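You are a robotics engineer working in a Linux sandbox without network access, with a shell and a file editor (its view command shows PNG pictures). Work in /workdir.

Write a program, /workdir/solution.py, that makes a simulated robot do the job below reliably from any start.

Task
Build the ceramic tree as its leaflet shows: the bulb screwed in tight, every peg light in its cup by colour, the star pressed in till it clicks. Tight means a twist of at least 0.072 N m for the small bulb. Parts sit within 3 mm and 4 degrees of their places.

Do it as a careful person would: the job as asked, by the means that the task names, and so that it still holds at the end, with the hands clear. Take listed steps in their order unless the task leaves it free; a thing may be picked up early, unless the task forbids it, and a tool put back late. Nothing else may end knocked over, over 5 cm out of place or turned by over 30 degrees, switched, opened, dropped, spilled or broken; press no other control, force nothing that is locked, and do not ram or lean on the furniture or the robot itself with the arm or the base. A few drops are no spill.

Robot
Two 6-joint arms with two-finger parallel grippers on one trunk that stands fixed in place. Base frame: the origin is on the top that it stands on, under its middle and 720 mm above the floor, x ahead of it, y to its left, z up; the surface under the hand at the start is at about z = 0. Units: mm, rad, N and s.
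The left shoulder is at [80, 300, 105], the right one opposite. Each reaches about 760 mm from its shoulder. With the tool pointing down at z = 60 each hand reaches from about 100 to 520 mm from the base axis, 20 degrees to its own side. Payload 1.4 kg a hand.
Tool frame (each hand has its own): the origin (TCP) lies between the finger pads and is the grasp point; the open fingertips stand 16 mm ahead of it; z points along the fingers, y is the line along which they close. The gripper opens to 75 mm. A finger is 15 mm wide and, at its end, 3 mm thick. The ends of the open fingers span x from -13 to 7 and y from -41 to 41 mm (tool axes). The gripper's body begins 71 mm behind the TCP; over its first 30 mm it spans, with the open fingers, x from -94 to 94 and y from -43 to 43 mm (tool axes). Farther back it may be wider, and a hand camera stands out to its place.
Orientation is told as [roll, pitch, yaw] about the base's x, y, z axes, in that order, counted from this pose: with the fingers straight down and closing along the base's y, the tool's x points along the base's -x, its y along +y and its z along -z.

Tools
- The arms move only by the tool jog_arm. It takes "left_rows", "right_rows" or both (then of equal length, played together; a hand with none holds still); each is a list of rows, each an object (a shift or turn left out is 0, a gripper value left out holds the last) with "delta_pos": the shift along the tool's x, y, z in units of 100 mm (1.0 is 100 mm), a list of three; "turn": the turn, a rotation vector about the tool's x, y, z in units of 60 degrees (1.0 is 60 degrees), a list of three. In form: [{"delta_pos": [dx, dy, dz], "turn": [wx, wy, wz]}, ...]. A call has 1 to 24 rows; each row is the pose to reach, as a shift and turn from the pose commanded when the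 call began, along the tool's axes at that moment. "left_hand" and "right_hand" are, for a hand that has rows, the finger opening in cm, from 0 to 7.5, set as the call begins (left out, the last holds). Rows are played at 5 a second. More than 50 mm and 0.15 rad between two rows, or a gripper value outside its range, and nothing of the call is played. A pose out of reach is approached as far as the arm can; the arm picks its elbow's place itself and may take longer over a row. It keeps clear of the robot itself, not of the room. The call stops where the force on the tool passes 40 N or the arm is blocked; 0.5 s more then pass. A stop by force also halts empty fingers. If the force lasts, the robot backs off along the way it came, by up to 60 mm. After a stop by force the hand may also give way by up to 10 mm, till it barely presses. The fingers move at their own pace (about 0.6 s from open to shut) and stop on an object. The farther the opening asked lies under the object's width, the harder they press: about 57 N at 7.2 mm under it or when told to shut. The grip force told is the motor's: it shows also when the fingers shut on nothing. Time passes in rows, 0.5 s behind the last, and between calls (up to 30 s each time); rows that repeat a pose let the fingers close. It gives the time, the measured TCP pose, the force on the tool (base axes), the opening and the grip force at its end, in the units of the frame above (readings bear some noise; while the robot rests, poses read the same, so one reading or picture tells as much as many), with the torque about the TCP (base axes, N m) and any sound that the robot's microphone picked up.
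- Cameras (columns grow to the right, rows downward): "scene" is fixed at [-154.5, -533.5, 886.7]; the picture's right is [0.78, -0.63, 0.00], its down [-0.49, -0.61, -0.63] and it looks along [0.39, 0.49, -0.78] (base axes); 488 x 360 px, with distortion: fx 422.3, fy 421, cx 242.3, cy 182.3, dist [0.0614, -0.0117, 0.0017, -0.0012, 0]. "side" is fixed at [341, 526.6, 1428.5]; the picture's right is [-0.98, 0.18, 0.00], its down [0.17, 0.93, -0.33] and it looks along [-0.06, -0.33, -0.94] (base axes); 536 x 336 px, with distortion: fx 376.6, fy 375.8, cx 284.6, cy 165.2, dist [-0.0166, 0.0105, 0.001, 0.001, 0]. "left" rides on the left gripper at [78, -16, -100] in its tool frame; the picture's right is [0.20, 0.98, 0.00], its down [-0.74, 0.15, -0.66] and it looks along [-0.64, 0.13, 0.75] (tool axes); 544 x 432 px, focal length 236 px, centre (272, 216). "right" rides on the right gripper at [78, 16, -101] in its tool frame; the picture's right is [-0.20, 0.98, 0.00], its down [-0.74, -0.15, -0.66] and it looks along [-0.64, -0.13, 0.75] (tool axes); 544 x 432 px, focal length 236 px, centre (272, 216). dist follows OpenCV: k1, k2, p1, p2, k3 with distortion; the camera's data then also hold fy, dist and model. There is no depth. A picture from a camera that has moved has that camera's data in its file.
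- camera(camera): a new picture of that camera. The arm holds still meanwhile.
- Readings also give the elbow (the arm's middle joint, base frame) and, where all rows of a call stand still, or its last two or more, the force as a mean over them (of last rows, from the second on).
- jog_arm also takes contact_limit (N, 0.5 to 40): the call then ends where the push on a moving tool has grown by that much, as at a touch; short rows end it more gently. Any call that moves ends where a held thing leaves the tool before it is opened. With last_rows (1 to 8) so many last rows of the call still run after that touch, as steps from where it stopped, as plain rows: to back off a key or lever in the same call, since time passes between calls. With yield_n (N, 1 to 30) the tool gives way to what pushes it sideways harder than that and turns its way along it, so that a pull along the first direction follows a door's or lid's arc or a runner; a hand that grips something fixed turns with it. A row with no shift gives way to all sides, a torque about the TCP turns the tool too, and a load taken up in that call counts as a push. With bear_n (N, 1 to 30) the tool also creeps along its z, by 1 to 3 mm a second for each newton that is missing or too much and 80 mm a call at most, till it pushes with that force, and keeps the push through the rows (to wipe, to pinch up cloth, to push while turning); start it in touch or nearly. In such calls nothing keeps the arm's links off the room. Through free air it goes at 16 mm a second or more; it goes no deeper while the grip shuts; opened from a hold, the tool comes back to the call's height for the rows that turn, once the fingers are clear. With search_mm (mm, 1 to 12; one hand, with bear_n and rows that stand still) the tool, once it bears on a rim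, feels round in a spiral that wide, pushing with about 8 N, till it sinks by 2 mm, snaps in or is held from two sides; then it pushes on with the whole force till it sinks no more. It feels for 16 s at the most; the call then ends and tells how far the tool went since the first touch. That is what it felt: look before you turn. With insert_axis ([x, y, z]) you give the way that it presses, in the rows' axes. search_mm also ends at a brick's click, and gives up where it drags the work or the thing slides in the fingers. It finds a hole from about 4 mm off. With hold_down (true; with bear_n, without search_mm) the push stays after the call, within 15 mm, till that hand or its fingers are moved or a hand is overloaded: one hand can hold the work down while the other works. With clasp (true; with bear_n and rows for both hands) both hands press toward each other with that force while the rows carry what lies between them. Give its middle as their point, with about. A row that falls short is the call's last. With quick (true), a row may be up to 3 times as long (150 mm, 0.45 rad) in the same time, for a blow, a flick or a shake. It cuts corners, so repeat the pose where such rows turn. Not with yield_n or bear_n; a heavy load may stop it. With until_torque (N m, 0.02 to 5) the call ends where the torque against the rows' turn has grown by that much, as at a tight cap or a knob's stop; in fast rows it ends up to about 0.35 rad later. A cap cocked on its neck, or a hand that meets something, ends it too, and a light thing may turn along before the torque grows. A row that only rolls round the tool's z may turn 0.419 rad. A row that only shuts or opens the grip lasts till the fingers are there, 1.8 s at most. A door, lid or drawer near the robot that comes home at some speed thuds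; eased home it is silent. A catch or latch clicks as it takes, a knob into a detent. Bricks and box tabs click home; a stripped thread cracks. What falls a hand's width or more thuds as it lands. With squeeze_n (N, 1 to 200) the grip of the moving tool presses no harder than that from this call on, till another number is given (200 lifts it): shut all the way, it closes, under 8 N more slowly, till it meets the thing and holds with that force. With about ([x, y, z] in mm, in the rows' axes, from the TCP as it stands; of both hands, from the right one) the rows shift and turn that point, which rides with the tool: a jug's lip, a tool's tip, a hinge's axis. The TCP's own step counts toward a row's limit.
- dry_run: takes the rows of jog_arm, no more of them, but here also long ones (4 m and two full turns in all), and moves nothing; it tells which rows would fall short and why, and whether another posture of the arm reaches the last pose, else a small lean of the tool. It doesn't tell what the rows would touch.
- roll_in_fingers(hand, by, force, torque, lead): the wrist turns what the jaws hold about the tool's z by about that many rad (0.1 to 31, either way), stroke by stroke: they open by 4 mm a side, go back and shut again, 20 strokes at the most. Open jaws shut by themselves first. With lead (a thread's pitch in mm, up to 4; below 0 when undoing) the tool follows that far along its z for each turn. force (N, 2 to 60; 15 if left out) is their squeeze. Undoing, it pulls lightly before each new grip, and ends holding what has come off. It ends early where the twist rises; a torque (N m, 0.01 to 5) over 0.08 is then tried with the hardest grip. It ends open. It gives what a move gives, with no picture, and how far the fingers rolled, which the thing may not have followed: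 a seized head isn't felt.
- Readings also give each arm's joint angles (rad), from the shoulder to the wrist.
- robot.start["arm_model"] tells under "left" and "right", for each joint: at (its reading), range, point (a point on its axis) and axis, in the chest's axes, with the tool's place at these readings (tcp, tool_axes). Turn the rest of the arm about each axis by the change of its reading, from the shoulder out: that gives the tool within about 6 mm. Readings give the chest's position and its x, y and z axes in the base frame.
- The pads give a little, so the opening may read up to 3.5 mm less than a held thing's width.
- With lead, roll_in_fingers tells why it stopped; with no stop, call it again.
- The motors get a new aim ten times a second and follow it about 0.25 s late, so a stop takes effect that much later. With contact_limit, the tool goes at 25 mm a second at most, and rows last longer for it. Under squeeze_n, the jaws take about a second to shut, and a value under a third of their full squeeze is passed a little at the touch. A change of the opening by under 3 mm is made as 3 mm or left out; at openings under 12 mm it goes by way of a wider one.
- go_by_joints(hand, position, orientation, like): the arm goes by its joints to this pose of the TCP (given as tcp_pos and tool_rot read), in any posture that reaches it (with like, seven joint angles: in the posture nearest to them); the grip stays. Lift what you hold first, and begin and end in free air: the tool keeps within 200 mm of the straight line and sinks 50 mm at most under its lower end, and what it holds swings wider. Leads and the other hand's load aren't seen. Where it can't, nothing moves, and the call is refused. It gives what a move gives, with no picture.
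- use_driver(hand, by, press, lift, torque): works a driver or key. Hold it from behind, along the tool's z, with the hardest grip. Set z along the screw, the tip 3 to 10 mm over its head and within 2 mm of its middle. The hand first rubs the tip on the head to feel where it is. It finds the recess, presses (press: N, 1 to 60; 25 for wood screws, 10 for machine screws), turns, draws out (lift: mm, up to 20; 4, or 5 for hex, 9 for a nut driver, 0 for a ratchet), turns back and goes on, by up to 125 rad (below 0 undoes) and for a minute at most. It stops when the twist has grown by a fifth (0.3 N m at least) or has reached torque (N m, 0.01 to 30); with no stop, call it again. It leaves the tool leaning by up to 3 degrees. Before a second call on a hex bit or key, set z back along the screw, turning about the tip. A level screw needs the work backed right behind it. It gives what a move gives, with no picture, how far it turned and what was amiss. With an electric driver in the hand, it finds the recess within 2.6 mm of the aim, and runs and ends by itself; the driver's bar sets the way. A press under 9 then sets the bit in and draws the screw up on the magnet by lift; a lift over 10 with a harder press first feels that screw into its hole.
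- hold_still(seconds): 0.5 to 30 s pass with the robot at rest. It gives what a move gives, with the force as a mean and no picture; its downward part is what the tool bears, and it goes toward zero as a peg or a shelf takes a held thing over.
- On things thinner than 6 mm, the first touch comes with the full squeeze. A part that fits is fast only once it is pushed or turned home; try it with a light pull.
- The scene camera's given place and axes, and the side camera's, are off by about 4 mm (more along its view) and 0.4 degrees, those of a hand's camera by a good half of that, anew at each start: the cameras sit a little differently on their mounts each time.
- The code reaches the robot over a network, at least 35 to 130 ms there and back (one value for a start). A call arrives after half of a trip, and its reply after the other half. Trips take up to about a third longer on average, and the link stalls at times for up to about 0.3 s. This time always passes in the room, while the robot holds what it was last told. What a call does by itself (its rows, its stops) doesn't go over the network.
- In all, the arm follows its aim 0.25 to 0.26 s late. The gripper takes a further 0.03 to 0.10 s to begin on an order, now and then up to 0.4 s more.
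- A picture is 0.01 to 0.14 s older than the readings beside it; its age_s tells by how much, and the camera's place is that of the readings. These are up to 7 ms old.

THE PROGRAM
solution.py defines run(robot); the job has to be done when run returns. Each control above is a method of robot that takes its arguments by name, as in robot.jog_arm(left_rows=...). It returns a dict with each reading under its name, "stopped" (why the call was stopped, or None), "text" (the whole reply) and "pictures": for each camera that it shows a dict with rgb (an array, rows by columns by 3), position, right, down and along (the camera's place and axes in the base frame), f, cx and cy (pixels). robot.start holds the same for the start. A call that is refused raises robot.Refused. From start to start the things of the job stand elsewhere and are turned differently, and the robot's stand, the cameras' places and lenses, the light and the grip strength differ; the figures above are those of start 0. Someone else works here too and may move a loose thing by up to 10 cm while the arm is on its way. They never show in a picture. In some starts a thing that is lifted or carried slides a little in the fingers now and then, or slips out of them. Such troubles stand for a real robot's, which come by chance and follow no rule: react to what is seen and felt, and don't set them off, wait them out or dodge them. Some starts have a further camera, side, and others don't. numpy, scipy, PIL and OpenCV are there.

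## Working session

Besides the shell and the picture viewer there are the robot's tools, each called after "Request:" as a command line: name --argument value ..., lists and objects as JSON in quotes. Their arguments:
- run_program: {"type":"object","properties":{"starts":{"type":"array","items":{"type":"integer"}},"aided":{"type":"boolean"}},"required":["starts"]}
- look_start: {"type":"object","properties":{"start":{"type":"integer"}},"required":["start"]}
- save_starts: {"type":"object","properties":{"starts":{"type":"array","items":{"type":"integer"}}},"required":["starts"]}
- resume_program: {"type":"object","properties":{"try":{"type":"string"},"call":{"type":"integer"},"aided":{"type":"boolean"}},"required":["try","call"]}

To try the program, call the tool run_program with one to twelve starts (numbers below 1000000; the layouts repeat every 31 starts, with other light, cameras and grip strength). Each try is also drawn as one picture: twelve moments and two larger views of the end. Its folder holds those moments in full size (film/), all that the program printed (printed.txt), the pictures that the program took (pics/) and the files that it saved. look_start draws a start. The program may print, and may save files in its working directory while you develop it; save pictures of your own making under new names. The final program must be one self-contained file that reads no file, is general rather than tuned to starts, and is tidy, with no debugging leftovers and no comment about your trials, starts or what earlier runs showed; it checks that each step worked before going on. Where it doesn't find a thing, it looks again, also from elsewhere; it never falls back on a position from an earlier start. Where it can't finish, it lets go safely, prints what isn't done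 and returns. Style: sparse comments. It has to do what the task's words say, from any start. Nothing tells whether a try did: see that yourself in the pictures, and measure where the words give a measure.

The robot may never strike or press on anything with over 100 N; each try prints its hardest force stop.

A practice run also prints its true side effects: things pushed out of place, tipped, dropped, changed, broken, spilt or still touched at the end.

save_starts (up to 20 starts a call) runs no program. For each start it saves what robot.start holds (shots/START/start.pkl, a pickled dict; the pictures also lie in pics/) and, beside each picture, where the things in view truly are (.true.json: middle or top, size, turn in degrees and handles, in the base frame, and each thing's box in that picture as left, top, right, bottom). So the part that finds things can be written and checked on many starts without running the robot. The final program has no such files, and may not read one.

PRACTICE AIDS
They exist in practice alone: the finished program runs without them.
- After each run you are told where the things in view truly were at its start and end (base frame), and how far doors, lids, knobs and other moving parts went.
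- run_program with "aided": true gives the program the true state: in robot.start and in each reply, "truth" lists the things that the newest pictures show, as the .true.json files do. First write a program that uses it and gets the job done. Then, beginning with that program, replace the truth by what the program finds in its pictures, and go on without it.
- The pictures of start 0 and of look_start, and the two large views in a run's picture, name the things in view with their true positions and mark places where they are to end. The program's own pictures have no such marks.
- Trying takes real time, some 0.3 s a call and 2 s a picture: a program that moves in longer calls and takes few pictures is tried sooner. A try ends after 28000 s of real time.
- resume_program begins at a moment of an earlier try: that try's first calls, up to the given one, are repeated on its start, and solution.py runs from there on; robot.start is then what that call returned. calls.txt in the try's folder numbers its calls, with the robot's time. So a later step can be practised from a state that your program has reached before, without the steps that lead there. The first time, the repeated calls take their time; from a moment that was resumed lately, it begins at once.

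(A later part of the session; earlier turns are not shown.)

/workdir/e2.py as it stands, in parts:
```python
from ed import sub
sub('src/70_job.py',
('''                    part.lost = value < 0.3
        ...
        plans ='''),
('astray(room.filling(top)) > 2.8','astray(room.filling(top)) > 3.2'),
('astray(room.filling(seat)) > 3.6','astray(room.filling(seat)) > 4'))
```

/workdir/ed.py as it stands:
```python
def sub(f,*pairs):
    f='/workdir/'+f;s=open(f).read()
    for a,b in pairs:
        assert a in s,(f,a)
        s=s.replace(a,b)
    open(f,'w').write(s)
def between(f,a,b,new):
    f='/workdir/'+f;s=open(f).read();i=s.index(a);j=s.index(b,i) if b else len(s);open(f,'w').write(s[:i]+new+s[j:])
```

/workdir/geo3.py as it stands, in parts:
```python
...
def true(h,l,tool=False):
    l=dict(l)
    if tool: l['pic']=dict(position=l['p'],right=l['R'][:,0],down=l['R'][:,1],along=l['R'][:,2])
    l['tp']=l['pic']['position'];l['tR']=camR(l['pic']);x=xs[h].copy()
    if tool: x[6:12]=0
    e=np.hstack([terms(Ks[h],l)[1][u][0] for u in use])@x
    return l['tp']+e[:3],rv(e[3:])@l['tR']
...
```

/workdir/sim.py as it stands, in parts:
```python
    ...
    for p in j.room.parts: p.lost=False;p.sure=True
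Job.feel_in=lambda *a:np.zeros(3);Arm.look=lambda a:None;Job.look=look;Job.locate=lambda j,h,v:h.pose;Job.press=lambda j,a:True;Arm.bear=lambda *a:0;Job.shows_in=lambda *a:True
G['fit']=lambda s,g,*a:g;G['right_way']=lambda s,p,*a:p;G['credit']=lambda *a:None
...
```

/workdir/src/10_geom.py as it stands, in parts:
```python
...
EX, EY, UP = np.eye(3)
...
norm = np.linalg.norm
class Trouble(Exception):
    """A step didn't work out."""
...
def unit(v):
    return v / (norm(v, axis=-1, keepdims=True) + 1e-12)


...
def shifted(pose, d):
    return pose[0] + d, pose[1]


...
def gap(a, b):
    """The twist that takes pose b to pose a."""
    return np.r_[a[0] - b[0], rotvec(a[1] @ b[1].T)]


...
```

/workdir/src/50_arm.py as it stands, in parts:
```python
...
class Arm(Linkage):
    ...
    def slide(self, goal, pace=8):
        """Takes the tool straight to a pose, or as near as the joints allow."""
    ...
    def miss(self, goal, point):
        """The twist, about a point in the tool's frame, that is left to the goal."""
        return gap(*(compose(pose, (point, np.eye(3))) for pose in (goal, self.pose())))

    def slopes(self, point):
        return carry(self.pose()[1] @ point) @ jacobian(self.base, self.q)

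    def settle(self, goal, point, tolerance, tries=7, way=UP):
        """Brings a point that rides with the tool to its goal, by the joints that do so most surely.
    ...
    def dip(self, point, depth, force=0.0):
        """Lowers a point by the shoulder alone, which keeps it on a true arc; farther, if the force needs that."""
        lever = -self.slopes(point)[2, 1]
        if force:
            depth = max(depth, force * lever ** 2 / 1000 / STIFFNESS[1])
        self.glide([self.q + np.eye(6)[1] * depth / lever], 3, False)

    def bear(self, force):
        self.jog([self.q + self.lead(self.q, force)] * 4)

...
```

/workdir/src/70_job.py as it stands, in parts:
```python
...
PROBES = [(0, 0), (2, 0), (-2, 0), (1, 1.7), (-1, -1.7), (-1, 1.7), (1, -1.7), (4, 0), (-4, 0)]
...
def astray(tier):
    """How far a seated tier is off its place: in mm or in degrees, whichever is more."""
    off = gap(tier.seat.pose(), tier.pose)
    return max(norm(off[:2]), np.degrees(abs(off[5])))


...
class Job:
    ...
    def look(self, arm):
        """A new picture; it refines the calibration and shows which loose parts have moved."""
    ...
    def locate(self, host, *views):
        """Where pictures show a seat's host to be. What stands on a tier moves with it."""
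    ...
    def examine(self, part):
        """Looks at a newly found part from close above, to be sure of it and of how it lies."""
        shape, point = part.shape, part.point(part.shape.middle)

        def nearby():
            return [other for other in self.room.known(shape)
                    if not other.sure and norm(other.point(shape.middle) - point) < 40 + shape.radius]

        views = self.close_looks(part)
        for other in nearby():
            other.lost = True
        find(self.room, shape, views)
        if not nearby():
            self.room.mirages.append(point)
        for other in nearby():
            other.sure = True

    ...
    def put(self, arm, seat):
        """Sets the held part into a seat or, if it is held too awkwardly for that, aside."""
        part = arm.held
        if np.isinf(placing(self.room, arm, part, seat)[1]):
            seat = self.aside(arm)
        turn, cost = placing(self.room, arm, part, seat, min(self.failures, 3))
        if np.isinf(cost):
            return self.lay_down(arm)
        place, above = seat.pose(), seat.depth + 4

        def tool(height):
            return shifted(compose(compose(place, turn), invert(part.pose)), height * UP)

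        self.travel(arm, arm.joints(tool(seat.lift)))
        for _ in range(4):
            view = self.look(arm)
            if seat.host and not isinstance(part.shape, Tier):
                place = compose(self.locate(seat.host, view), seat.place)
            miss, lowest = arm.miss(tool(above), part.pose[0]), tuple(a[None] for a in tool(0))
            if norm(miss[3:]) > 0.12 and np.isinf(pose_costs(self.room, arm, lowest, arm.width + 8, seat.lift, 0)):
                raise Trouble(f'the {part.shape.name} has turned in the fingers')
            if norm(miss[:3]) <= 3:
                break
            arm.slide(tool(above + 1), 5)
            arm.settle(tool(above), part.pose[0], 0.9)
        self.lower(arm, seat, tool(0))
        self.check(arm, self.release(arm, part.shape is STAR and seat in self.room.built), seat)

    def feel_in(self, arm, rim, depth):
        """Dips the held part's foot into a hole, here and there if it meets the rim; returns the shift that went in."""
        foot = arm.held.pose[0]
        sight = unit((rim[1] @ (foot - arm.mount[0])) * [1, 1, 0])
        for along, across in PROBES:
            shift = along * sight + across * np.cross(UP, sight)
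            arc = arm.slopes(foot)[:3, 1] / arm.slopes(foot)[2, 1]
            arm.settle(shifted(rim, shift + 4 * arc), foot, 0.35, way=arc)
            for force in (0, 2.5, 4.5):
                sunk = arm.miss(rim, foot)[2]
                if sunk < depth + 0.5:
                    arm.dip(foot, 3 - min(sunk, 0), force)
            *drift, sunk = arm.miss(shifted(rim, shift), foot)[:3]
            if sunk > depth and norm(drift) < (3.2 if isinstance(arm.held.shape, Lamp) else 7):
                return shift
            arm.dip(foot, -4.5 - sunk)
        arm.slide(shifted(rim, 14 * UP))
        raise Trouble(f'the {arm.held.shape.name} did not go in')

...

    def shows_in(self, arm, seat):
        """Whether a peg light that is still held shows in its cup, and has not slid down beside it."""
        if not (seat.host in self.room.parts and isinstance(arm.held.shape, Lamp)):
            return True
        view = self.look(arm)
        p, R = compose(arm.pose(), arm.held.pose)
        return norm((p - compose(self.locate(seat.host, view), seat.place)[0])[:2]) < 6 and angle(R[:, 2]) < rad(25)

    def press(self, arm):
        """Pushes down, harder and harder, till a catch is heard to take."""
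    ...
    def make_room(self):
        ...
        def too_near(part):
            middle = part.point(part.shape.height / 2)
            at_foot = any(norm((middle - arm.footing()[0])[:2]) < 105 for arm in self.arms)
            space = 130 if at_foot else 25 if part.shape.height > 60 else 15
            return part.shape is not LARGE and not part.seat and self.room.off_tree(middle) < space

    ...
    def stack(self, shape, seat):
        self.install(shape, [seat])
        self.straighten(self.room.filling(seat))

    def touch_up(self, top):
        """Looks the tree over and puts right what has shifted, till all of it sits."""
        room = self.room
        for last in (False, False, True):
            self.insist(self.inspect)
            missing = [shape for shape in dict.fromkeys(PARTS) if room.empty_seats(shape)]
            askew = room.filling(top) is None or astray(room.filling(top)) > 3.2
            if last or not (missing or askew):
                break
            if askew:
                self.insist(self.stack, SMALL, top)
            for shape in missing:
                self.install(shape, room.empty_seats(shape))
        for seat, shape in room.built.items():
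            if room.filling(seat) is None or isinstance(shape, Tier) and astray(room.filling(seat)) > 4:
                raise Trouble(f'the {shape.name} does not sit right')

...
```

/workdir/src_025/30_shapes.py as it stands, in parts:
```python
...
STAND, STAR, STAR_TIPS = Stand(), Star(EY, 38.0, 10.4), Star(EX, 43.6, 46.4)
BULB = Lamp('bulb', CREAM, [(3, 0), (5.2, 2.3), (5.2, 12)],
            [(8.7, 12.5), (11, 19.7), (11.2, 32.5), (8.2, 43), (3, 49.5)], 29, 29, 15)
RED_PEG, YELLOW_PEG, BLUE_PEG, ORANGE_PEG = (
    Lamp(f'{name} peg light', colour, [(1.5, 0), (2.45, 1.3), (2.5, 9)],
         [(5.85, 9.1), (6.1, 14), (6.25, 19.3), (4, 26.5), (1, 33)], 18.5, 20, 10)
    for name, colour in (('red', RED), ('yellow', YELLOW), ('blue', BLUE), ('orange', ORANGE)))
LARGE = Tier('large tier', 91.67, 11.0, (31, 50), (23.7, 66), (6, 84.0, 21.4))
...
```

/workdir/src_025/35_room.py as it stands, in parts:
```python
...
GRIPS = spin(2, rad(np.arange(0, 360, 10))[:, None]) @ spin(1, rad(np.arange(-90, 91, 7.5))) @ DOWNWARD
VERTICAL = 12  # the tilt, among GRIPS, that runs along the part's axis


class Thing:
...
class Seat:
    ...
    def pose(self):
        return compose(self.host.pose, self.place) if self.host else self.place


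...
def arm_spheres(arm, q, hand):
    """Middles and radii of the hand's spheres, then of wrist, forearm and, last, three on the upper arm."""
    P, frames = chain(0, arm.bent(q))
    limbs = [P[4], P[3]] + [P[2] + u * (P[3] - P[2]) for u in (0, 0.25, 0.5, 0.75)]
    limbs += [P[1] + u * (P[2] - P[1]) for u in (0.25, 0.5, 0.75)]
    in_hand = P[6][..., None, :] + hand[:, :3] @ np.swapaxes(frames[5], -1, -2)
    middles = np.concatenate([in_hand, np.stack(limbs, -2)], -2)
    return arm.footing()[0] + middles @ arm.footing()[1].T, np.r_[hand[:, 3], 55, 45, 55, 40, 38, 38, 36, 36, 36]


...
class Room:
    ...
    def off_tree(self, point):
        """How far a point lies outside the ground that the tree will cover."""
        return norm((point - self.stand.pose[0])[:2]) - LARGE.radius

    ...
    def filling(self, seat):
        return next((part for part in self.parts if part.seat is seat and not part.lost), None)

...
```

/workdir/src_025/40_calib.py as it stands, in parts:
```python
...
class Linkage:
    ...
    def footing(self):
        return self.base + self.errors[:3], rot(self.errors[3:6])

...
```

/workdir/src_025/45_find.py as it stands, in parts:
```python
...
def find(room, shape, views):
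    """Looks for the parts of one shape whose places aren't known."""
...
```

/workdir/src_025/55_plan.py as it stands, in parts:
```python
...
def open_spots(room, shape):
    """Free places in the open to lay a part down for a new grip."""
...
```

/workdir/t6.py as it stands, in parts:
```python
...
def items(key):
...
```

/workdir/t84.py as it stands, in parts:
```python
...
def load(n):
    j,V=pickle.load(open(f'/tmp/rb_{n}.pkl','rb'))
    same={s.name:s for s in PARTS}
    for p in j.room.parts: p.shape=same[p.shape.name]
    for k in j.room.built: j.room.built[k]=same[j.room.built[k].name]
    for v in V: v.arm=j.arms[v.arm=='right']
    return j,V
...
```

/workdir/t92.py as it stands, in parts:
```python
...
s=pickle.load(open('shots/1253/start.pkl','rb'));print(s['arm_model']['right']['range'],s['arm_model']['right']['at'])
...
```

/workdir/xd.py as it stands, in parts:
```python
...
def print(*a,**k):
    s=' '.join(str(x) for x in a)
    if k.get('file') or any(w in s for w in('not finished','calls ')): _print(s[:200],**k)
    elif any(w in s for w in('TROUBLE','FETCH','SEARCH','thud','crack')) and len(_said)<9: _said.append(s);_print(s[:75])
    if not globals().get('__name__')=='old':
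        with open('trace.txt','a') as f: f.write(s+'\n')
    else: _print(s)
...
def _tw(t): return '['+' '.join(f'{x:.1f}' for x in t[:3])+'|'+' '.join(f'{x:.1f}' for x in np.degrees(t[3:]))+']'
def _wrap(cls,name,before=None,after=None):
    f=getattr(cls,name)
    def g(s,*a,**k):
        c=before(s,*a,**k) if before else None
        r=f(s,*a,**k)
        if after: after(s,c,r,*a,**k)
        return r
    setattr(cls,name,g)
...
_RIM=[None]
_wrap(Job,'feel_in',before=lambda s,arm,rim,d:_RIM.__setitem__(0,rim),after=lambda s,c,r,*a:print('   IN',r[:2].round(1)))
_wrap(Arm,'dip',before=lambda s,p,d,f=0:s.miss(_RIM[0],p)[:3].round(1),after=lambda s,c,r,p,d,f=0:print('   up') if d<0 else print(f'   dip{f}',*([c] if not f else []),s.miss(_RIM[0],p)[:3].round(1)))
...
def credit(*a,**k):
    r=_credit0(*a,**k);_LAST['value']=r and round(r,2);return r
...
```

```bash
cd /workdir && cat t100.py && cat s.sh && cat ed.py && sed -n 1,205p src/30_shapes.py
```

```text
from dev import *
# along a recorded run: the motor's gap and the rest of the model's gap to everything
MOT=np.array([(-70,y,z) for y in(-10,10) for z in(-14,10)])
def audit(d):
    rows=[];JJ=[]
    def hook(G):
        f=G['Arm'].jog;i0=G['Job'].__init__
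        def init(s,r): i0(s,r);JJ.append(s)
        G['Job'].__init__=init
        def jog(a,aims,**k):
            q0=a.q;room=JJ[0].room;aim0=a.aim
            try: f(a,aims,**k)
            finally:
                if room:
                    q=np.array([q0,*(np.array(aims)-(aims[-1]-a.q))]) if len(aims)>4 else np.array([q0,a.q]);q=G['spaced'](a.base,list(q),6)
                    P,F=G['chain'](0,a.bent(q));m=P[4][:,None]+MOT@np.swapaxes(F[3],1,2);m=a.footing()[0]+m@a.footing()[1].T
                    T=room.fixed+[p for p in room.parts if not p.lost];g=room.distances(m,np.full(4,24.),T).min(0);k=g.argmin()
                    if g[k]<6: rows.append((a.robot.i,getattr(T[k].shape,'name',type(T[k].shape).__name__)+str(T[k].pose[0].round()),g[k]))
                    if a.robot.i in WATCH:
                        g=room.clearances(a,q,a.spheres()).min(0)[:-2];T=room.fixed+room.parts;print(a.robot.i,[(getattr(T[k].shape,'name','')+str(T[k].pose[0].round()),round(g[k],1)) for k in g.argsort()[:3]],file=sys.stderr)
        G['Arm'].jog=jog
    rerun(d,None,hook);out={}
    for i,n,g in rows:
        key=(n,i//40);out[key]=min(out.get(key,(99,0)),(round(g),i))
    print(d,[(k[0],*v) for k,v in out.items()],flush=True)
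WATCH=range(*map(int,os.environ.get('W','0,0').split(','))) if (os:=__import__('os')) else 0
for d in sys.argv[1:]: audit('runs/'+d)
s() { awk -v a=$3 -v b=$4 '{if(match($0,/#[0-9]+/)){n=substr($0,RSTART+1,RLENGTH-1)+0}; if(n>=a&&n<=b)print}' runs/$1_start$2/trace.txt | cut -c1-105 | sed 's/^ *//' | paste -sd';' | sed -E 's/;(#[0-9]+ (PUT|TAKE))/\n\1/g'; }
def sub(f,*pairs):
    f='/workdir/'+f;s=open(f).read()
    for a,b in pairs:
        assert a in s,(f,a)
        s=s.replace(a,b)
    open(f,'w').write(s)
def between(f,a,b,new):
    f='/workdir/'+f;s=open(f).read();i=s.index(a);j=s.index(b,i) if b else len(s);open(f,'w').write(s[:i]+new+s[j:])
# ---------------------------------------------------------------- shapes

BOARD_TOP = 10.0
CUP = 7.2  # a cup's outer radius


def lathe(profile):
    return np.vstack([circle(r, z, 28) for r, z in profile])


def outline(pieces, view, pose):
    """Edge rows on the silhouette of convex pieces, each given as (corners, colour)."""
    hulls, rows = [], [np.zeros((0, 9))]
    for corners, colour in pieces:
        pixels = view.project(pose[0] + corners @ pose[1].T).astype('f4')
        if abs(pixels).max() > 1500:
            continue
        order = cv2.convexHull(pixels, clockwise=True, returnPoints=False)[:, 0]
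        hulls.append(pixels[order])
        loop = corners[np.r_[order, order[0]]]
        marks = np.r_[0, np.cumsum(norm(np.roll(hulls[-1], -1, 0) - hulls[-1], axis=1))]
        at = np.arange(0.5, marks[-1], 1.5)
        points = np.stack([np.interp(at, marks, c) for c in loop.T], 1)
        tangents = unit(np.diff(loop, axis=0))[np.searchsorted(marks, at) - 1]
        rows.append(np.c_[points, tangents, np.tile([colour, SEEN, np.inf], (len(at), 1))])
    for k in range(len(hulls)):
        pixels = view.project(pose[0] + rows[k + 1][:, :3] @ pose[1].T)
        for hull in hulls[:k] + hulls[k + 1:]:
            out = unit(np.roll(hull, -1, 0) - hull)[:, ::-1] * [-1, 1]
            clear = ((pixels[:, None] - hull) * out).sum(2).max(1) > 1.2
            rows[k + 1], pixels = rows[k + 1][clear], pixels[clear]
    return np.vstack(rows)


class Box:
    def __init__(self, *half):
        self.half = np.array(half, float)
        self.reach = norm(self.half)

    def distance(self, points):
        d = abs(points) - self.half
        return norm(np.maximum(d, 0), axis=-1) + np.minimum(d.max(-1), 0)


class Board(Box):
    """A wooden board with a rack of peg holes."""

    def __init__(self, half, holes):
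        super().__init__(*half, BOARD_TOP)
        self.holes = np.array(holes, float)

    def edges(self, view, pose):
        eye = (view.eye[0] - pose[0]) @ pose[1]
        rows = [curve(circle(3.15, 21, 10, (*hole, 0)), DIM, WOOD, 3) for hole in self.holes]
        for k in range(4):
            out, along = heading(k * np.pi / 2), heading((k + 1) * np.pi / 2)
            wide, long = self.half[k % 2], self.half[1 - k % 2]
            z = 1.8 if eye @ out > wide else BOARD_TOP - 0.5
            points = wide * out + np.arange(9 - long, long - 6, 6)[:, None] * along + z * UP
            rows.append(curve(points, WOOD, TABLE)[1:-1])
        return np.vstack(rows)


class Round:
    """A shape turned about z, from its profile of (radius, z)."""

    def __init__(self, profile):
        self.height = profile[-1][1]
        self.profile = np.array([(0, profile[0][1]), *profile, (0, self.height)], float)
        self.reach, self.radius = norm(self.profile, axis=1).max(), self.profile[:, 0].max()

    def distance(self, points):
        r, z = np.hypot(points[:, 0], points[:, 1]), points[:, 2]
        offsets, sides = np.c_[r, z][:, None] - self.profile[:-1], np.diff(self.profile, axis=0)
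        along = np.clip((offsets * sides).sum(-1) / (sides * sides).sum(-1), 0, 1)
        inside = r < np.interp(z, self.profile[1:-1, 1], self.profile[1:-1, 0], -1, -1)
        return norm(offsets - along[..., None] * sides, axis=-1).min(1) * np.where(inside, -1, 1)


class Stand(Round):
    def __init__(self):
        super().__init__([(50, 0), (50, 8), (39, 30), (28, 30.3), (28, 46)])
        self.ring = lathe([(28.07, 30.3), (28.07, 42.4), (26.1, 44.4)])

    def edges(self, view, pose):
        return np.vstack([outline([(self.ring, PALE)], view, pose),
                          curve(circle(22.75, 44.4, 60), DARK | DIM | GREY, PALE)])


# A part's origin is at its foot. It is gripped at the height waist, where it is width wide, with the
# fingertips above shoulder. It looks the same after 1 / turns of a full turn.

class Lamp(Round):
    turns, weight = 36, 0.0

    def __init__(self, name, colour, stem, glass, middle, waist, squeeze):
        super().__init__(stem + glass)
        self.name, self.colour, self.middle, self.waist, self.squeeze = name, colour, middle, waist, squeeze
        self.shades = colour | RUST * (colour == ORANGE)
        self.stem_shades = PALE | GREY if colour == CREAM else self.shades
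        self.width = self.narrowest = 2 * self.radius
        self.shoulder = stem[-1][1] + 2
        self.stem, self.body = lathe(stem), [lathe(glass)]
        self.spheres = np.array([(0, 0, z, self.width / 2 + 1) for z in np.linspace(5, self.height - 5, 4)])

    def edges(self, view, pose):
        return outline([(self.body[0], self.shades), (self.stem, self.stem_shades)], view, pose)


class Bundle:
    """Stands in for a lying lamp that is gripped from any side, even by its ends."""
    turns, shoulder = 36, 1.5

    def __init__(self, lamp, width):
        self.width, self.radius, self.narrowest, self.waist = width, width / 2, lamp.width, lamp.radius


class Star(Box):
    """The star, as it is gripped by its faces or, when it lies flat, by two of its tips."""
    name, colour, turns, weight = 'star', YELLOW, 2, 0.0
    middle, shoulder, height, squeeze = 36.1, 24.0, 60.5, 40

    def __init__(self, closing, waist, width):
        super().__init__(24, 6, 30)
        self.closing, self.waist, self.width, self.narrowest = closing, waist, width, width
        self.reach, self.radius = 66, 18
        self.body = [lathe([(2.2, 0), (3, 0.8), (3, 12)]), lathe([(4.5, 12), (4.5, 24)])]
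        for k in range(5):
            turns = (k + np.array([-0.5, 0, 0.5])) * 2 * np.pi / 5
            kite = [(r * np.sin(a), r * np.cos(a)) for r, a in zip((12.1, 24.4, 12.1), turns)] + [(0, 0)]
            self.body.append(np.array([(x, y, self.middle + z) for x, z in kite for y in (-5.2, 5.2)]))
        self.spheres = np.array([(0, 0, self.middle, 25), (0, 0, 6, 7)])

    def distance(self, points):
        return super().distance(points - 30 * UP)

    def edges(self, view, pose):
        return outline([(piece, self.colour) for piece in self.body], view, pose)


class Tier(Round):
    """A green cone with a scalloped white rim, a neck, and cups for peg lights."""
    colour, middle, squeeze = GREEN, 20, 25

    def __init__(self, name, rim, scallop, shoulder, neck, cups):
        outer = 1.07 * rim
        super().__init__([(outer, 0), (outer, 6), shoulder, (neck[0], shoulder[1] + 0.1), neck])
        self.name, self.rim, self.weight = name, rim, (rim / 65) ** 2
        self.width = self.narrowest = 2 * neck[0]
        self.waist, self.shoulder = neck[1] - 6, shoulder[1] + 1.5
        self.turns, self.ring, self.brim = cups
        self.cups = circle(self.ring, self.brim, self.turns)
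        self.cup = Round([(CUP, 0), (CUP, self.brim)])
        self.lips = np.array([circle(5.3, -0.5, 8, cup) for cup in self.cups])
        self.body = [lathe([(rim - scallop / 2, 5), shoulder]), lathe([(neck[0], shoulder[1]), neck])]
        self.neck = lathe([(neck[0], shoulder[1]), (neck[0], neck[1] - 1.5), (neck[0] - 1.5, neck[1])])
        a = (np.arange(168) + 0.5) * 2 * np.pi / 168
        lobes = curve((rim - scallop * (1 - abs(np.cos(6 * a))))[:, None] * heading(a) + 5.2 * UP, GREEN, PALE)
        self.lobes, self.slope = lobes[abs(np.cos(6 * a)) > 0.2], (rim - shoulder[0]) / (shoulder[1] - 5)
        rings = [circle(r, 10, 1 + int(r / 2.2)) for r in np.arange(outer - 10, 0, -22)]
        self.spheres = np.array([(*p, 12) for p in np.vstack(rings)] + [(0, 0, 35, shoulder[0] + 5)])

    def distance(self, points):
        sector = 2 * np.pi / self.turns
        nearest = np.round(np.arctan2(points[:, 1], points[:, 0]) / sector) * sector
        return np.minimum(super().distance(points), self.cup.distance(points - self.ring * heading(nearest)))

    def edges(self, view, pose):
        eye = (view.eye[0] - pose[0]) @ pose[1]
        normals = unit(self.lobes[:, :3] * [1, 1, 0]) + self.slope * UP
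        rows = [self.lobes[((eye - self.lobes[:, :3]) * normals).sum(1) > 0], outline([(self.neck, GREEN)], view, pose)]
        for cup in self.cups:
            sight = unit(eye - cup)
            if self.distance(cup + np.arange(12, 80, 8)[:, None] * sight).min() < 0:
                continue
            if sight[2] > 0.3:
                rows.append(curve(circle(3.0, -1.2, 12, cup), GREY | DARK | DIM, PALE, 3))
            if sight[2] < 0.85:
                rows += [[*cup + way * CUP * unit(np.cross(UP, sight)) - z * UP, *way * UP, PALE | GREY, GREEN, CUP]
                         for way in (-1, 1) for z in np.linspace(2, 11, 7)]
        return np.vstack(rows)


WORK_BOARD = Board((155, 225), [(-85, 40 * k - 30) for k in range(6)])
PARTS_BOARD = Board((150, 150), [(-100, 125 - 40 * k) for k in range(7)])
STAND, STAR, STAR_TIPS = Stand(), Star(EY, 38.0, 10.4), Star(EX, 43.6, 46.4)
BULB = Lamp('bulb', CREAM, [(3, 0), (5.2, 2.3), (5.2, 12)],
            [(8.7, 12.5), (11, 19.7), (11.2, 32.5), (8.2, 43), (3, 49.5)], 29, 29, 15)
RED_PEG, YELLOW_PEG, BLUE_PEG, ORANGE_PEG = (
    Lamp(f'{name} peg light', colour, [(1.5, 0), (2.45, 1.3), (2.5, 9)],
         [(5.85, 9.1), (6.1, 14), (6.25, 19.3), (4, 26.5), (1, 33)], 18.5, 20, 10)
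    for name, colour in (('red', RED), ('yellow', YELLOW), ('blue', BLUE), ('orange', ORANGE)))
LARGE = Tier('large tier', 91.67, 11.0, (31, 50), (23.7, 66), (6, 84.0, 21.4))
MEDIUM = Tier('medium tier', 68.12, 8.08, (24, 48), (17.8, 62), (4, 58.7, 24.6))
SMALL = Tier('small tier', 43.91, 5.0, (11.5, 52), (10.8, 66), (3, 33.7, 30.6))

# The leaflet: each tier, its height and turn on the stand, and its lights.
LEAFLET = ((LARGE, 30, -90, (RED_PEG, YELLOW_PEG) * 3), (MEDIUM, 80, -60, (BLUE_PEG,) * 4),
           (SMALL, 126, -90, (ORANGE_PEG,) * 3))
PEG_STEM, STAR_STEM, COLLAR = 9.0, 12.0, 16.0
BULB_LOOSE, BULB_HOME = 41.0, 33.0  # the height of its foot in the stand
TIGHT = 0.072  # N m
PARTS = [BULB, STAR] + [shape for tier, *_, pegs in LEAFLET for shape in (tier, *pegs)]
```

```bash
cd /workdir && ls; ls runs 2>/dev/null | tail -30; ls -d *start* 2>/dev/null | head
```

```text
__pycache__
an1.py
b1.py
base0.py
body.py
cal.py
cal2.py
cal3.py
cal4.py
calres.pkl
calres2.pkl
chroma.pkl
close.pkl
close2.pkl
col.py
crop.py
dev.py
dev_028.py
e1.py
e2.py
e3.py
e4.py
e5.py
ed.py
final_025.py
final_030.py
geo1.py
geo2.py
geo3.py
held13.pkl
kin.py
kp.py
lite.py
mem.txt
mk.sh
mkrb.py
mkres.py
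mont.py
moves.pkl
o1.txt
o2.txt
pics
rebuild.py
rect.py
runs
s.sh
selfc.pkl
shots
sim.py
solution.py
src
src_012
src_018
src_021
src_023
src_025
start0
states
t1.py
t10.py
t100.py
t101.py
t11.py
t12.py
t13.py
t14.py
t15.py
t16.py
t17.py
t18.py
t19.py
t2.py
t20.py
t21.py
t22.py
t23.py
t24.py
t25.py
t26.py
t27.py
t28.py
t29.py
t3.py
t30.py
t31.py
t32.py
t33.py
t34.py
t35.py
t36.py
t37.py
t38.py
t39.py
t4.py
t40.py
t41.py
t42.py
t43.py
t44.py
t45.py
t46.py
t47.py
t48.py
t49.py
t5.py
t50.py
t51.py
t52.py
t53.py
t54.py
t55.py
t56.py
t57.py
t58.py
t59.py
t6.py
t60.py
t61.py
t62.py
t63.py
t64.py
t65.py
t66.py
t67.py
t68.py
t7.py
t8.py
t80.py
t81.py
t82.py
t83.py
t84.py
t85.py
t86.py
t87.py
t88.py
t89.py
t9.py
t90.py
t91.py
t92.py
t93.py
t94.py
t95.py
t96.py
t97.py
t98.py
t99.py
tab.py
tail.py
v
xa.py
xb.py
xd.py
xe.py
xk.py
xp.py
xq.py
xr.py
xs.py
xt.py
024_start96
025_start1244
025_start1253
025_start1254
025_start1259
025_start1260
025_start1261
025_start1262
025_start1263
025_start1264
025_start1265
027_start1263
028_start1263
029_start1263
030_start1267
030_start1268
030_start1269
030_start1270
030_start1271
030_start1272
030_start1273
030_start1274
030_start1275
030_start1276
032_start1268
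032_start1269
032_start1272
033_start1269
034_start1269
035_start1269
start0
```

```bash
cd /workdir && ls shots | tr '\n' ' '; echo; cat > t102.py <<'E'
import json,glob,os,numpy as np
seen={}
for d in sorted(os.listdir('shots'),key=lambda s:int(s) if s.isdigit() else 0):
    if not d.isdigit(): continue
    n=int(d)
    if n%31 in seen: continue
    T={}
    for f in glob.glob(f'shots/{d}/**/*.true.json',recursive=True):
        j=json.load(open(f));j=j if isinstance(j,list) else j.get('things',j)
        for t in j: T[t['name']]=t
    seen[n%31]=1
    P={k:np.array(t.get('centre',t.get('middle'))) for k,t in T.items() if t.get('centre',t.get('middle')) is not None}
    st=next((v for k,v in P.items() if 'stand' in k or 'base' in k),None)
    if st is None: print(n,list(P)[:30]);continue
    print(n,st[:2],[(k,round(np.linalg.norm((v-st)[:2])-98)) for k,v in P.items() if ('tier' in k or 'star' in k) and np.linalg.norm((v-st)[:2])-98<110])
E
python t102.py
```

```text
0 1 10 11 12 1244 1253 1254 1259 1260 1261 1262 1263 1264 1265 1267 1268 1269 1270 1271 1272 1273 1274 1275 1276 13 14 15 16 17 18 19 2 20 21 22 23 24 25 26 27 28 29 3 30 31 32 33 34 35 36 37 38 39 4 5 6 7 8 9 
0 ['large tree tier', 'red peg light', 'yellow peg light', 'medium tree tier', 'blue peg light', 'small tree tier', 'orange peg light', 'small bulb']
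1 ['large tree tier', 'red peg light', 'yellow peg light', 'medium tree tier', 'blue peg light', 'small tree tier', 'orange peg light', 'small bulb', 'yellow star']
2 ['large tree tier', 'red peg light', 'yellow peg light', 'medium tree tier', 'blue peg light', 'small tree tier', 'orange peg light', 'small bulb']
3 ['large tree tier', 'red peg light', 'yellow peg light', 'medium tree tier', 'blue peg light', 'small tree tier', 'orange peg light', 'small bulb']
4 ['large tree tier', 'red peg light', 'yellow peg light', 'medium tree tier', 'blue peg light', 'small tree tier', 'orange peg light']
5 ['large tree tier', 'red peg light', 'yellow peg light', 'medium tree tier', 'blue peg light', 'small tree tier', 'orange peg light', 'small bulb']
6 ['large tree tier', 'red peg light', 'yellow peg light', 'medium tree tier', 'blue peg light', 'small tree tier', 'orange peg light', 'small bulb', 'yellow star', 'tree work board', 'tree parts board']
7 ['large tree tier', 'yellow peg light', 'red peg light', 'medium tree tier', 'blue peg light', 'small tree tier', 'orange peg light', 'small bulb', 'yellow star', 'tree work board']
8 ['large tree tier', 'yellow peg light', 'red peg light', 'medium tree tier', 'blue peg light', 'small tree tier', 'orange peg light', 'small bulb', 'yellow star', 'tree parts board', 'tree work board']
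9 ['large tree tier', 'red peg light', 'yellow peg light', 'medium tree tier', 'blue peg light', 'small tree tier', 'orange peg light']
10 ['large tree tier', 'red peg light', 'yellow peg light', 'medium tree tier', 'blue peg light', 'small tree tier', 'orange peg light', 'small bulb', 'yellow star', 'tree parts board']
11 ['large tree tier', 'red peg light', 'yellow peg light', 'medium tree tier', 'blue peg light', 'small tree tier', 'orange peg light', 'small bulb']
12 ['large tree tier', 'red peg light', 'yellow peg light', 'medium tree tier', 'blue peg light', 'small tree tier', 'orange peg light']
13 ['large tree tier', 'red peg light', 'yellow peg light', 'medium tree tier', 'blue peg light', 'small tree tier', 'orange peg light', 'small bulb', 'yellow star', 'tree work board']
14 [245. 137.] [('small tree tier', 65)]
15 [295.  87.] [('small tree tier', 80)]
16 [245.  87.] [('small tree tier', 53)]
17 ['large tree tier', 'yellow peg light', 'red peg light', 'medium tree tier', 'blue peg light', 'small tree tier', 'orange peg light', 'small bulb']
18 [295. 137.] [('small tree tier', 70)]
19 [295.  87.] [('small tree tier', 32)]
20 [295.  87.] [('small tree tier', 76)]
21 ['large tree tier', 'red peg light', 'yellow peg light', 'medium tree tier', 'blue peg light', 'small tree tier', 'orange peg light']
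22 [295.  87.] [('small tree tier', 45)]
23 ['large tree tier', 'red peg light', 'yellow peg light', 'medium tree tier', 'blue peg light', 'small tree tier', 'orange peg light']
24 [295.  87.] [('small tree tier', 76)]
25 ['large tree tier', 'red peg light', 'yellow peg light', 'medium tree tier', 'blue peg light', 'small tree tier', 'orange peg light', 'small bulb']
26 ['large tree tier', 'red peg light', 'yellow peg light', 'medium tree tier', 'blue peg light', 'small tree tier', 'orange peg light', 'small bulb', 'yellow star']
27 ['large tree tier', 'red peg light', 'yellow peg light', 'medium tree tier', 'blue peg light', 'small tree tier', 'orange peg light']
28 ['large tree tier', 'red peg light', 'yellow peg light', 'medium tree tier', 'blue peg light', 'small tree tier', 'orange peg light', 'small bulb', 'yellow star']
29 ['large tree tier', 'red peg light', 'yellow peg light', 'medium tree tier', 'blue peg light', 'small tree tier', 'orange peg light', 'small bulb']
30 [295.  87.] [('small tree tier', 64)]
```

```bash
cd /workdir && cp -r src src_030 && python - <<'E'
from ed import *
sub('src/35_room.py',
('''VERTICAL = 12  # the tilt, among GRIPS, that runs along the part's axis
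''','''VERTICAL = 12  # the tilt, among GRIPS, that runs along the part's axis
WRIST_MOTOR = np.array([(-72, y, z) for y in (-10, 10) for z in (-12, 8)])  # it stands out behind the wrist
'''),
('''    """Middles and radii of the hand's spheres, then of wrist, forearm and, last, three on the upper arm."""''',
 '''    """Middles and radii of the hand's spheres, then of motor, wrist, forearm and, last, three on the upper arm."""'''),
('''    middles = np.concatenate([in_hand, np.stack(limbs, -2)], -2)
    return arm.footing()[0] + middles @ arm.footing()[1].T, np.r_[hand[:, 3], 55, 45, 55, 40, 38, 38, 36, 36, 36]
''','''    motor = P[4][..., None, :] + WRIST_MOTOR @ np.swapaxes(frames[3], -1, -2)
    middles = np.concatenate([in_hand, motor, np.stack(limbs, -2)], -2)
    radii = np.r_[hand[:, 3], [22] * len(WRIST_MOTOR), 55, 45, 55, 40, 38, 38, 36, 36, 36]
    return arm.footing()[0] + middles @ arm.footing()[1].T, radii
'''))
sub('src/70_job.py',
('''        for other in nearby():
            other.lost = True
        find(self.room, shape, views)
        if not nearby():
            self.room.mirages.append(point)
''','''        self.room.mirages = [spot for spot in self.room.mirages if norm(spot - point) > 40]
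        for other in nearby():
            other.lost = True
        find(self.room, shape, views)
        if not nearby():
            part.lost = (credit(self.room, shape, part.pose, views, part) or 0) < 0.6
        if not nearby():
            self.room.mirages.append(point)
'''),
("place, above = seat.pose(), seat.depth + 4","place, above = seat.pose(), seat.depth + (8 if part.shape is BULB else 4)"),
("space = 130 if at_foot else 25 if part.shape.height > 60 else 15","space = 130 if at_foot else max(15, part.shape.radius + 6)"),
("astray(room.filling(top)) > 3.2","astray(room.filling(top)) > 2.8"),
("astray(room.filling(seat)) > 4:","astray(room.filling(seat)) > 3.5:"),
)
between('src/70_job.py','    def feel_in(','    def shows_in(','''    def probe(self, arm, rim, depth):
        """Dips the held part's foot onto a rim or, by over depth, into a hole; returns its drift and how far it sank."""
        foot = arm.held.pose[0]
        arc = arm.slopes(foot)[:3, 1] / arm.slopes(foot)[2, 1]
        arm.settle(shifted(rim, 4 * arc), foot, 0.35, way=arc)
        for force in (0, 2.5, 4.5):
            sunk = arm.miss(rim, foot)[2]
            if sunk < depth + 0.5:
                arm.dip(foot, 3 - min(sunk, 0), force)
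        *drift, sunk = arm.miss(rim, foot)[:3]
        return norm(drift), sunk

    def feel_in(self, arm, seat, goal):
        """Feels here and there for a seat's hole with the held part's foot; returns the goal as it was found."""
        shape, foot, depth = arm.held.shape, arm.held.pose[0], min(4.5, seat.depth / 2)
        sight = unit((goal[1] @ (foot - arm.mount[0])) * [1, 1, 0])
        side = np.cross(UP, sight)
        if shape is BULB and seat in self.room.built:  # the socket is so shallow that its rim's height has to be felt
            sunk = self.probe(arm, shifted(goal, 7.5 * side + (seat.depth + 4) * UP), 9)[1]
            arm.dip(foot, -5)
            goal = shifted(goal, np.clip(4 - sunk, -5, 5) * UP)
        for along, across in PROBES:
            tried = shifted(goal, along * sight + across * side)
            drift, sunk = self.probe(arm, shifted(tried, seat.depth * UP), depth)
            if sunk > depth and drift < (3.2 if self.is_cup(seat) else 7):
                return tried
            arm.dip(foot, -4.5 - sunk)
        arm.slide(shifted(goal, (seat.depth + 14) * UP))
        raise Trouble(f'the {shape.name} did not go in')

    def lower(self, arm, seat, goal):
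        """Takes the held part down to the bottom of its seat; if it won't go there, it is lifted off again."""
        shape, foot = arm.held.shape, arm.held.pose[0]
        arm.sounds = ''
        if seat.host:
            goal = self.feel_in(arm, seat, goal)
        if isinstance(shape, Tier):
            arm.settle(shifted(goal, 3 * UP), foot, 0.4, 5)
        arm.settle(goal, foot, 0.5, 3)
        crowning = shape is STAR and seat in self.room.built
        if not (self.press(arm) if crowning else arm.miss(goal, foot)[2] > -4.5 and self.shows_in(arm, seat)):
            arm.slide(shifted(goal, (seat.depth + 14) * UP))
            raise Trouble(f'the {shape.name} did not go home')
        if shape is BULB and seat in self.room.built:
            arm.bear(5)
            arm.bear(0)
        if crowning:
            with contextlib.suppress(Trouble):
                self.centre(arm, seat.host)

    def centre(self, arm, tier):
        """Brings the top tier, which the press may have shifted, back to the tree's axis by the star that is fast in it."""
        for _ in range(3):
            off = (tier.seat.pose()[0] - self.locate(tier, arm.look())[0]) * [1, 1, 0]
            if norm(off) < 1.3:
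                return
            arm.settle(shifted(arm.pose(), off), arm.held.pose[0], 0.7, 4)

    def is_cup(self, seat):
        return seat.host in self.room.parts and self.room.built[seat] is not STAR

''')
sub('src/70_job.py',("if not (seat.host in self.room.parts and isinstance(arm.held.shape, Lamp)):","if not self.is_cup(seat):"))
E
grep -n "centre" src/*.py | head -20; awk 'length>120{print FILENAME": "FNR": "length}' src/*.py; cat dev.py | head -60
```

```text
src/20_sight.py:58:        self.f, self.centre = picture['f'], (np.array(self.classes.shape[::-1]) - 1) / 2
src/20_sight.py:79:        return np.where(c[..., 2:] > 20, self.centre + self.f * c[..., :2] / np.maximum(c[..., 2:], 20), -1e4)
src/20_sight.py:83:        ray = self.eye[1] @ np.r_[(pixel - self.centre) / self.f, 1]
src/20_sight.py:93:        keep = (abs(pixels - self.centre) < self.centre + reach - 4).all(1)
src/20_sight.py:114:        return np.c_[edges[:, :3], (found - self.centre) / self.f, out][good[pick]]
src/45_find.py:7:    if distance > 520 + 3 * shape.radius or (abs(view.project(middle) - view.centre) > view.centre + 60).any():
src/70_job.py:411:                self.centre(arm, seat.host)
src/70_job.py:413:    def centre(self, arm, tier):
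src/70_job.py: 364: 121
src/70_job.py: 414: 124
import glob,pickle,time,json,sys
exec(''.join(open(f).read() for f in sorted(glob.glob('/workdir/src/*.py'))))
from mont import mont
def wrap(a, period=2 * np.pi):
    return (a + period / 2) % period - period / 2


def yaw_of(R):
    return np.arctan2(R[1, 0] - R[0, 1], R[0, 0] + R[1, 1])


np.set_printoptions(precision=3,suppress=True,linewidth=200)
def campose(pic): return np.array(pic['position'],float),Rotation.from_matrix(np.array([pic['right'],pic['down'],pic['along']]).T).as_matrix()
def toolpose(r,h): return np.array(r[h+'_tcp_pos'],float),Rotation.from_euler('xyz',r[h+'_tool_rot']).as_matrix()@DOWNWARD
PAL={WOOD:(60,110,150),TABLE:(150,130,90),DARK:(50,50,50),PALE:(255,255,255),GREEN:(0,160,0),RED:(0,0,255),ORANGE:(0,128,255),YELLOW:(0,255,255),BLUE:(255,0,0)}
def labimg(v):
    o=np.zeros(v.labels.shape+(3,),'u1');o[:]=(255,0,255)
    for b,c in PAL.items(): o[v.labels&b>0]=c
    return o
def overlay(v,items,sc=2,reach=2,box=None):
    im=cv2.resize(v.rgb[...,::-1].clip(0,255).astype('u1'),None,fx=sc,fy=sc,interpolation=cv2.INTER_CUBIC)
    def dot(u,c,r=12):
        if abs(u).max()<900: cv2.circle(im,tuple(int(a) for a in ((u+.5)*sc-.5)*16),r,c,-1,cv2.LINE_AA,4)
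    for sh,pose in items:
        E=sh.edges(v,pose)
        for u in v.project(pose[0]+E[:,:3]@pose[1].T): dot(u,(255,0,255))
        for p in v.match(E,pose,reach): dot(p[3:5]*v.f+v.centre,(255,255,0),14)
    if box is not None:
        c,r=box; u=((v.project(np.array(c,float))+.5)*sc).astype(int); r=int(r*sc)
        im=cv2.copyMakeBorder(im,r,r,r,r,cv2.BORDER_CONSTANT); u=np.clip(u,0,[im.shape[1]-2*r,im.shape[0]-2*r]); im=im[u[1]:u[1]+2*r,u[0]:u[0]+2*r]
    return im
class End(BaseException): pass
class Replay:
    replay=True
    class Refused(Exception): pass
    def count(s): return s.i
    def __init__(s,d,stop=None):
        D=pickle.load(open(d+'/rec.pkl','rb'));s.start=D['start'];s.log=D['log'];s.i=0;s.stop=stop
    def __getattr__(s,n):
        def f(**k):
            if s.i>=len(s.log) or s.i==s.stop: raise End('end of log')
            m,kk,o=s.log[s.i]
            if m!=n: raise End(f'diverged at {s.i}: {n} vs {m}')
            s.i+=1
            if isinstance(o,str): raise s.Refused(o)
            o=dict(o)
            if o.get('pictures'): o['pictures']={h:dict(p,rgb=cv2.imdecode(p['rgb'],1)) for h,p in o['pictures'].items()}
            return o
        return f
def logviews(d):
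    """Rebuilds arms and views from a recorded run."""
    R=Replay(d);arms={h:Arm(R,h) for h in('left','right')};V=[]
    for i,(n,k,o) in enumerate(R.log):
        if isinstance(o,str): continue
        if n=='camera':
            if k['camera'] in arms:
                R.i=i;v=arms[k['camera']].look();v.call=i+1;V.append(v)
            continue
        if n=='dry_run': continue
        for h,a in arms.items():
```

```bash
cd /workdir && python - <<'E'
from ed import *
sub('src/70_job.py',
('"""Dips the held part\'s foot onto a rim or, by over depth, into a hole; returns its drift and how far it sank."""',
 '"""Dips the held part\'s foot onto a rim or, by over depth, into a hole; returns how far it slid and sank."""'),
('"""Brings the top tier, which the press may have shifted, back to the tree\'s axis by the star that is fast in it."""',
 '"""Brings the top tier, which the press may have shifted, back to the tree\'s axis by the star in it."""'))
sub('xd.py',("_wrap(Job,'feel_in',before=lambda s,arm,rim,d:_RIM.__setitem__(0,rim),after=lambda s,c,r,*a:print('   IN',r[:2].round(1)))",
"_wrap(Job,'probe',before=lambda s,arm,rim,d:_RIM.__setitem__(0,rim))\n_wrap(Job,'feel_in',after=lambda s,c,r,arm,seat,goal:print('   IN',(r[0]-goal[0]).round(1)))\n_wrap(Job,'centre',after=lambda s,c,r,arm,t:print('   centred',_tw(gap(t.seat.pose(),t.pose))))"))
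sub('sim.py',("Job.feel_in=lambda *a:np.zeros(3)","Job.feel_in=lambda j,a,s,g:g;Job.inspect=lambda j:None"),("Job.locate=lambda j,h,v:h.pose","Job.locate=lambda j,h,*v:h.pose"))
E
awk 'length>120{print FILENAME": "FNR": "length}' src/*.py; export OMP_NUM_THREADS=1 OPENBLAS_NUM_THREADS=1; (timeout 550 python sim.py 3 9 11 26 31 32 33 36 > o1.txt 2>&1 & timeout 550 python sim.py 37 39 41 43 46 47 48 49 > o2.txt 2>&1; wait); cat o1.txt o2.txt | cut -c1-700
```

```text
3 ok 58s rbul5  >3   llar2  >0 lred2  >1 rred3  >1 lred4  >9 ryel1  >1 ryel2  >1 ryel1  >2 rmed2  >0 lblu2  >1 rblu2  >1 lblu2  >1 lblu2  >2 lsma2  >0 lora2  >1 rora2  >1 rora2  >4 rsta3  >3
9 ok 124s rbul3  >1RELAY lbul2  >3   lsma1  >0RELAY llar2  >0 lred2  >1 lred2  >1 lred3  >1 ryel2  >1 ryel8  >2 ryel8  >13 rmed2  >0 rblu1  >1 lblu2  >1 rblu2  >1 FETCHblul(154,196,5.8 T90 y105) Rl250,0.0 w33 c2 own9 lblu3  >2RELAY lblu13blul(451,78,16.2 T90 y120)  >3 lsma2  >0 rora1  >1 lora2  >1 rora2  >4 rsta3  >2
11 ok 108s rbul1  >0   llar2  >0 lred2  >1 lred2  >1 FETCHredl(165,320,6.0 T90 y179) Rl50,7.5 w33 c4 own9 lred4  >2RELAY lred7  >3 ryel2  >1 ryel1  >2 ryel6  >2RELAY lyel7  >4 rmed3  >2 lblu2  >1 lblu2  >1 lblu2  >1 rblu2  >1 lsma2  >0 lora3  >1 lora2  >3 rora6  >11 rsta9  >6
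26 ok 97s rbul7  >5   rsma1  >0RELAY lred2  >1RELAY llar2  >0 lred1  >1 lred2  >1 lred5  >10 ryel1  >1 ryel2  >1 ryel2  >1 rmed2  >0 lblu1  >1 lblu2  >1 lblu2  >1 rblu5  >9 lsma1  >0 lora2  >1 rora1  >3 rora4  >9 rsta2  >3
31 ok 103s FETCHbulb(391,-415,21.6 T95 y-50) Rr0,-30.0 w49.5 c2 own133 rbul2  >1RELAY lbul3  >3   lred1  >1RELAY llar2  >0 lred2  >1 lred2  >1 FETCHredl(236,506,5.9 T91 y80) Rl60,-7.5 w33 c2 own88 rred6  >14 ryel1  >1 ryel1  >1 ryel2  >1 rmed2  >0 lblu1  >1 lblu2  >1 rblu2  >1 lblu2  >2 lsma2  >0 rora1  >1 lora2  >1 rora4  >4 rsta3  >2
32 ok 52s rbul1  >0   lsma1  >0RELAY llar2  >0 lred1  >1 lred1  >1 lred2  >1 ryel1  >1 ryel1  >1 ryel1  >1 rmed2  >0 lblu1  >1 lblu2  >1 rblu2  >1 rblu2  >1 lsma1  >0 lora2  >1 rora2  >1 rora2  >4 rsta3  >2
Traceback (most recent call last):
  File "/workdir/sim.py", line 42, in <module>
    try: j.build();j.withdraw();r='ok'
         ~~~~~~~^^
  File "<string>", line 2023, in build
  File "<string>", line 1915, in make_room
  File "<string>", line 1881, in transfer
  File "<string>", line 1869, in pick
  File "<string>", line 1263, in next_move
  File "<string>", line 1259, in moves
ValueError: operands could not be broadcast together with shapes (1,1,2,300) (0,) 
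```

```bash
cd /workdir && export OMP_NUM_THREADS=1 OPENBLAS_NUM_THREADS=1; cat > t103.py <<'E'
import sim,sys
from sim import *
for n in (3,9,11,26,31,32,33,36,37,39,41,43,46,47,48,49):
    j=load(n);r=j.room
    print(n,n%31,[(p.shape.name[:3],round(r.off_tree(p.pose[0])-p.shape.radius),len(open_spots(r,p.shape))) for p in r.parts if isinstance(p.shape,Tier) and p.shape is not LARGE],len(open_spots(r,RED_PEG)),len(open_spots(r,BULB)))
E
python t103.py
```

```text
3 3 [('med', 172, 0), ('sma', 21, 2)] 18 18
9 9 [('med', 205, 0), ('sma', -1, 4)] 18 18
11 11 [('med', 231, 2), ('sma', 59, 2)] 18 18
26 26 [('med', 224, 0), ('sma', -15, 2)] 18 12
31 0 [('med', 205, 0), ('sma', 26, 4)] 18 18
32 1 [('med', 217, 0), ('sma', 3, 4)] 18 18
33 2 [('med', 260, 0), ('sma', 92, 2)] 18 18
36 5 [('med', 159, 0), ('sma', 45, 0)] 18 18
37 6 [('med', 211, 0), ('sma', 3, 0)] 18 18
39 8 [('med', 313, 0), ('sma', -26, 6)] 18 18
41 10 [('med', 222, 0), ('sma', -8, 2)] 18 12
43 12 [('med', 146, 0), ('sma', 24, 0)] 18 18
46 15 [('med', 168, 0), ('sma', 34, 2)] 12 12
47 16 [('med', 177, 0), ('sma', 6, 0)] 18 18
48 17 [('med', 234, 0), ('sma', 23, 2)] 18 18
49 18 [('med', 185, 0), ('sma', 23, 4)] 18 18
```

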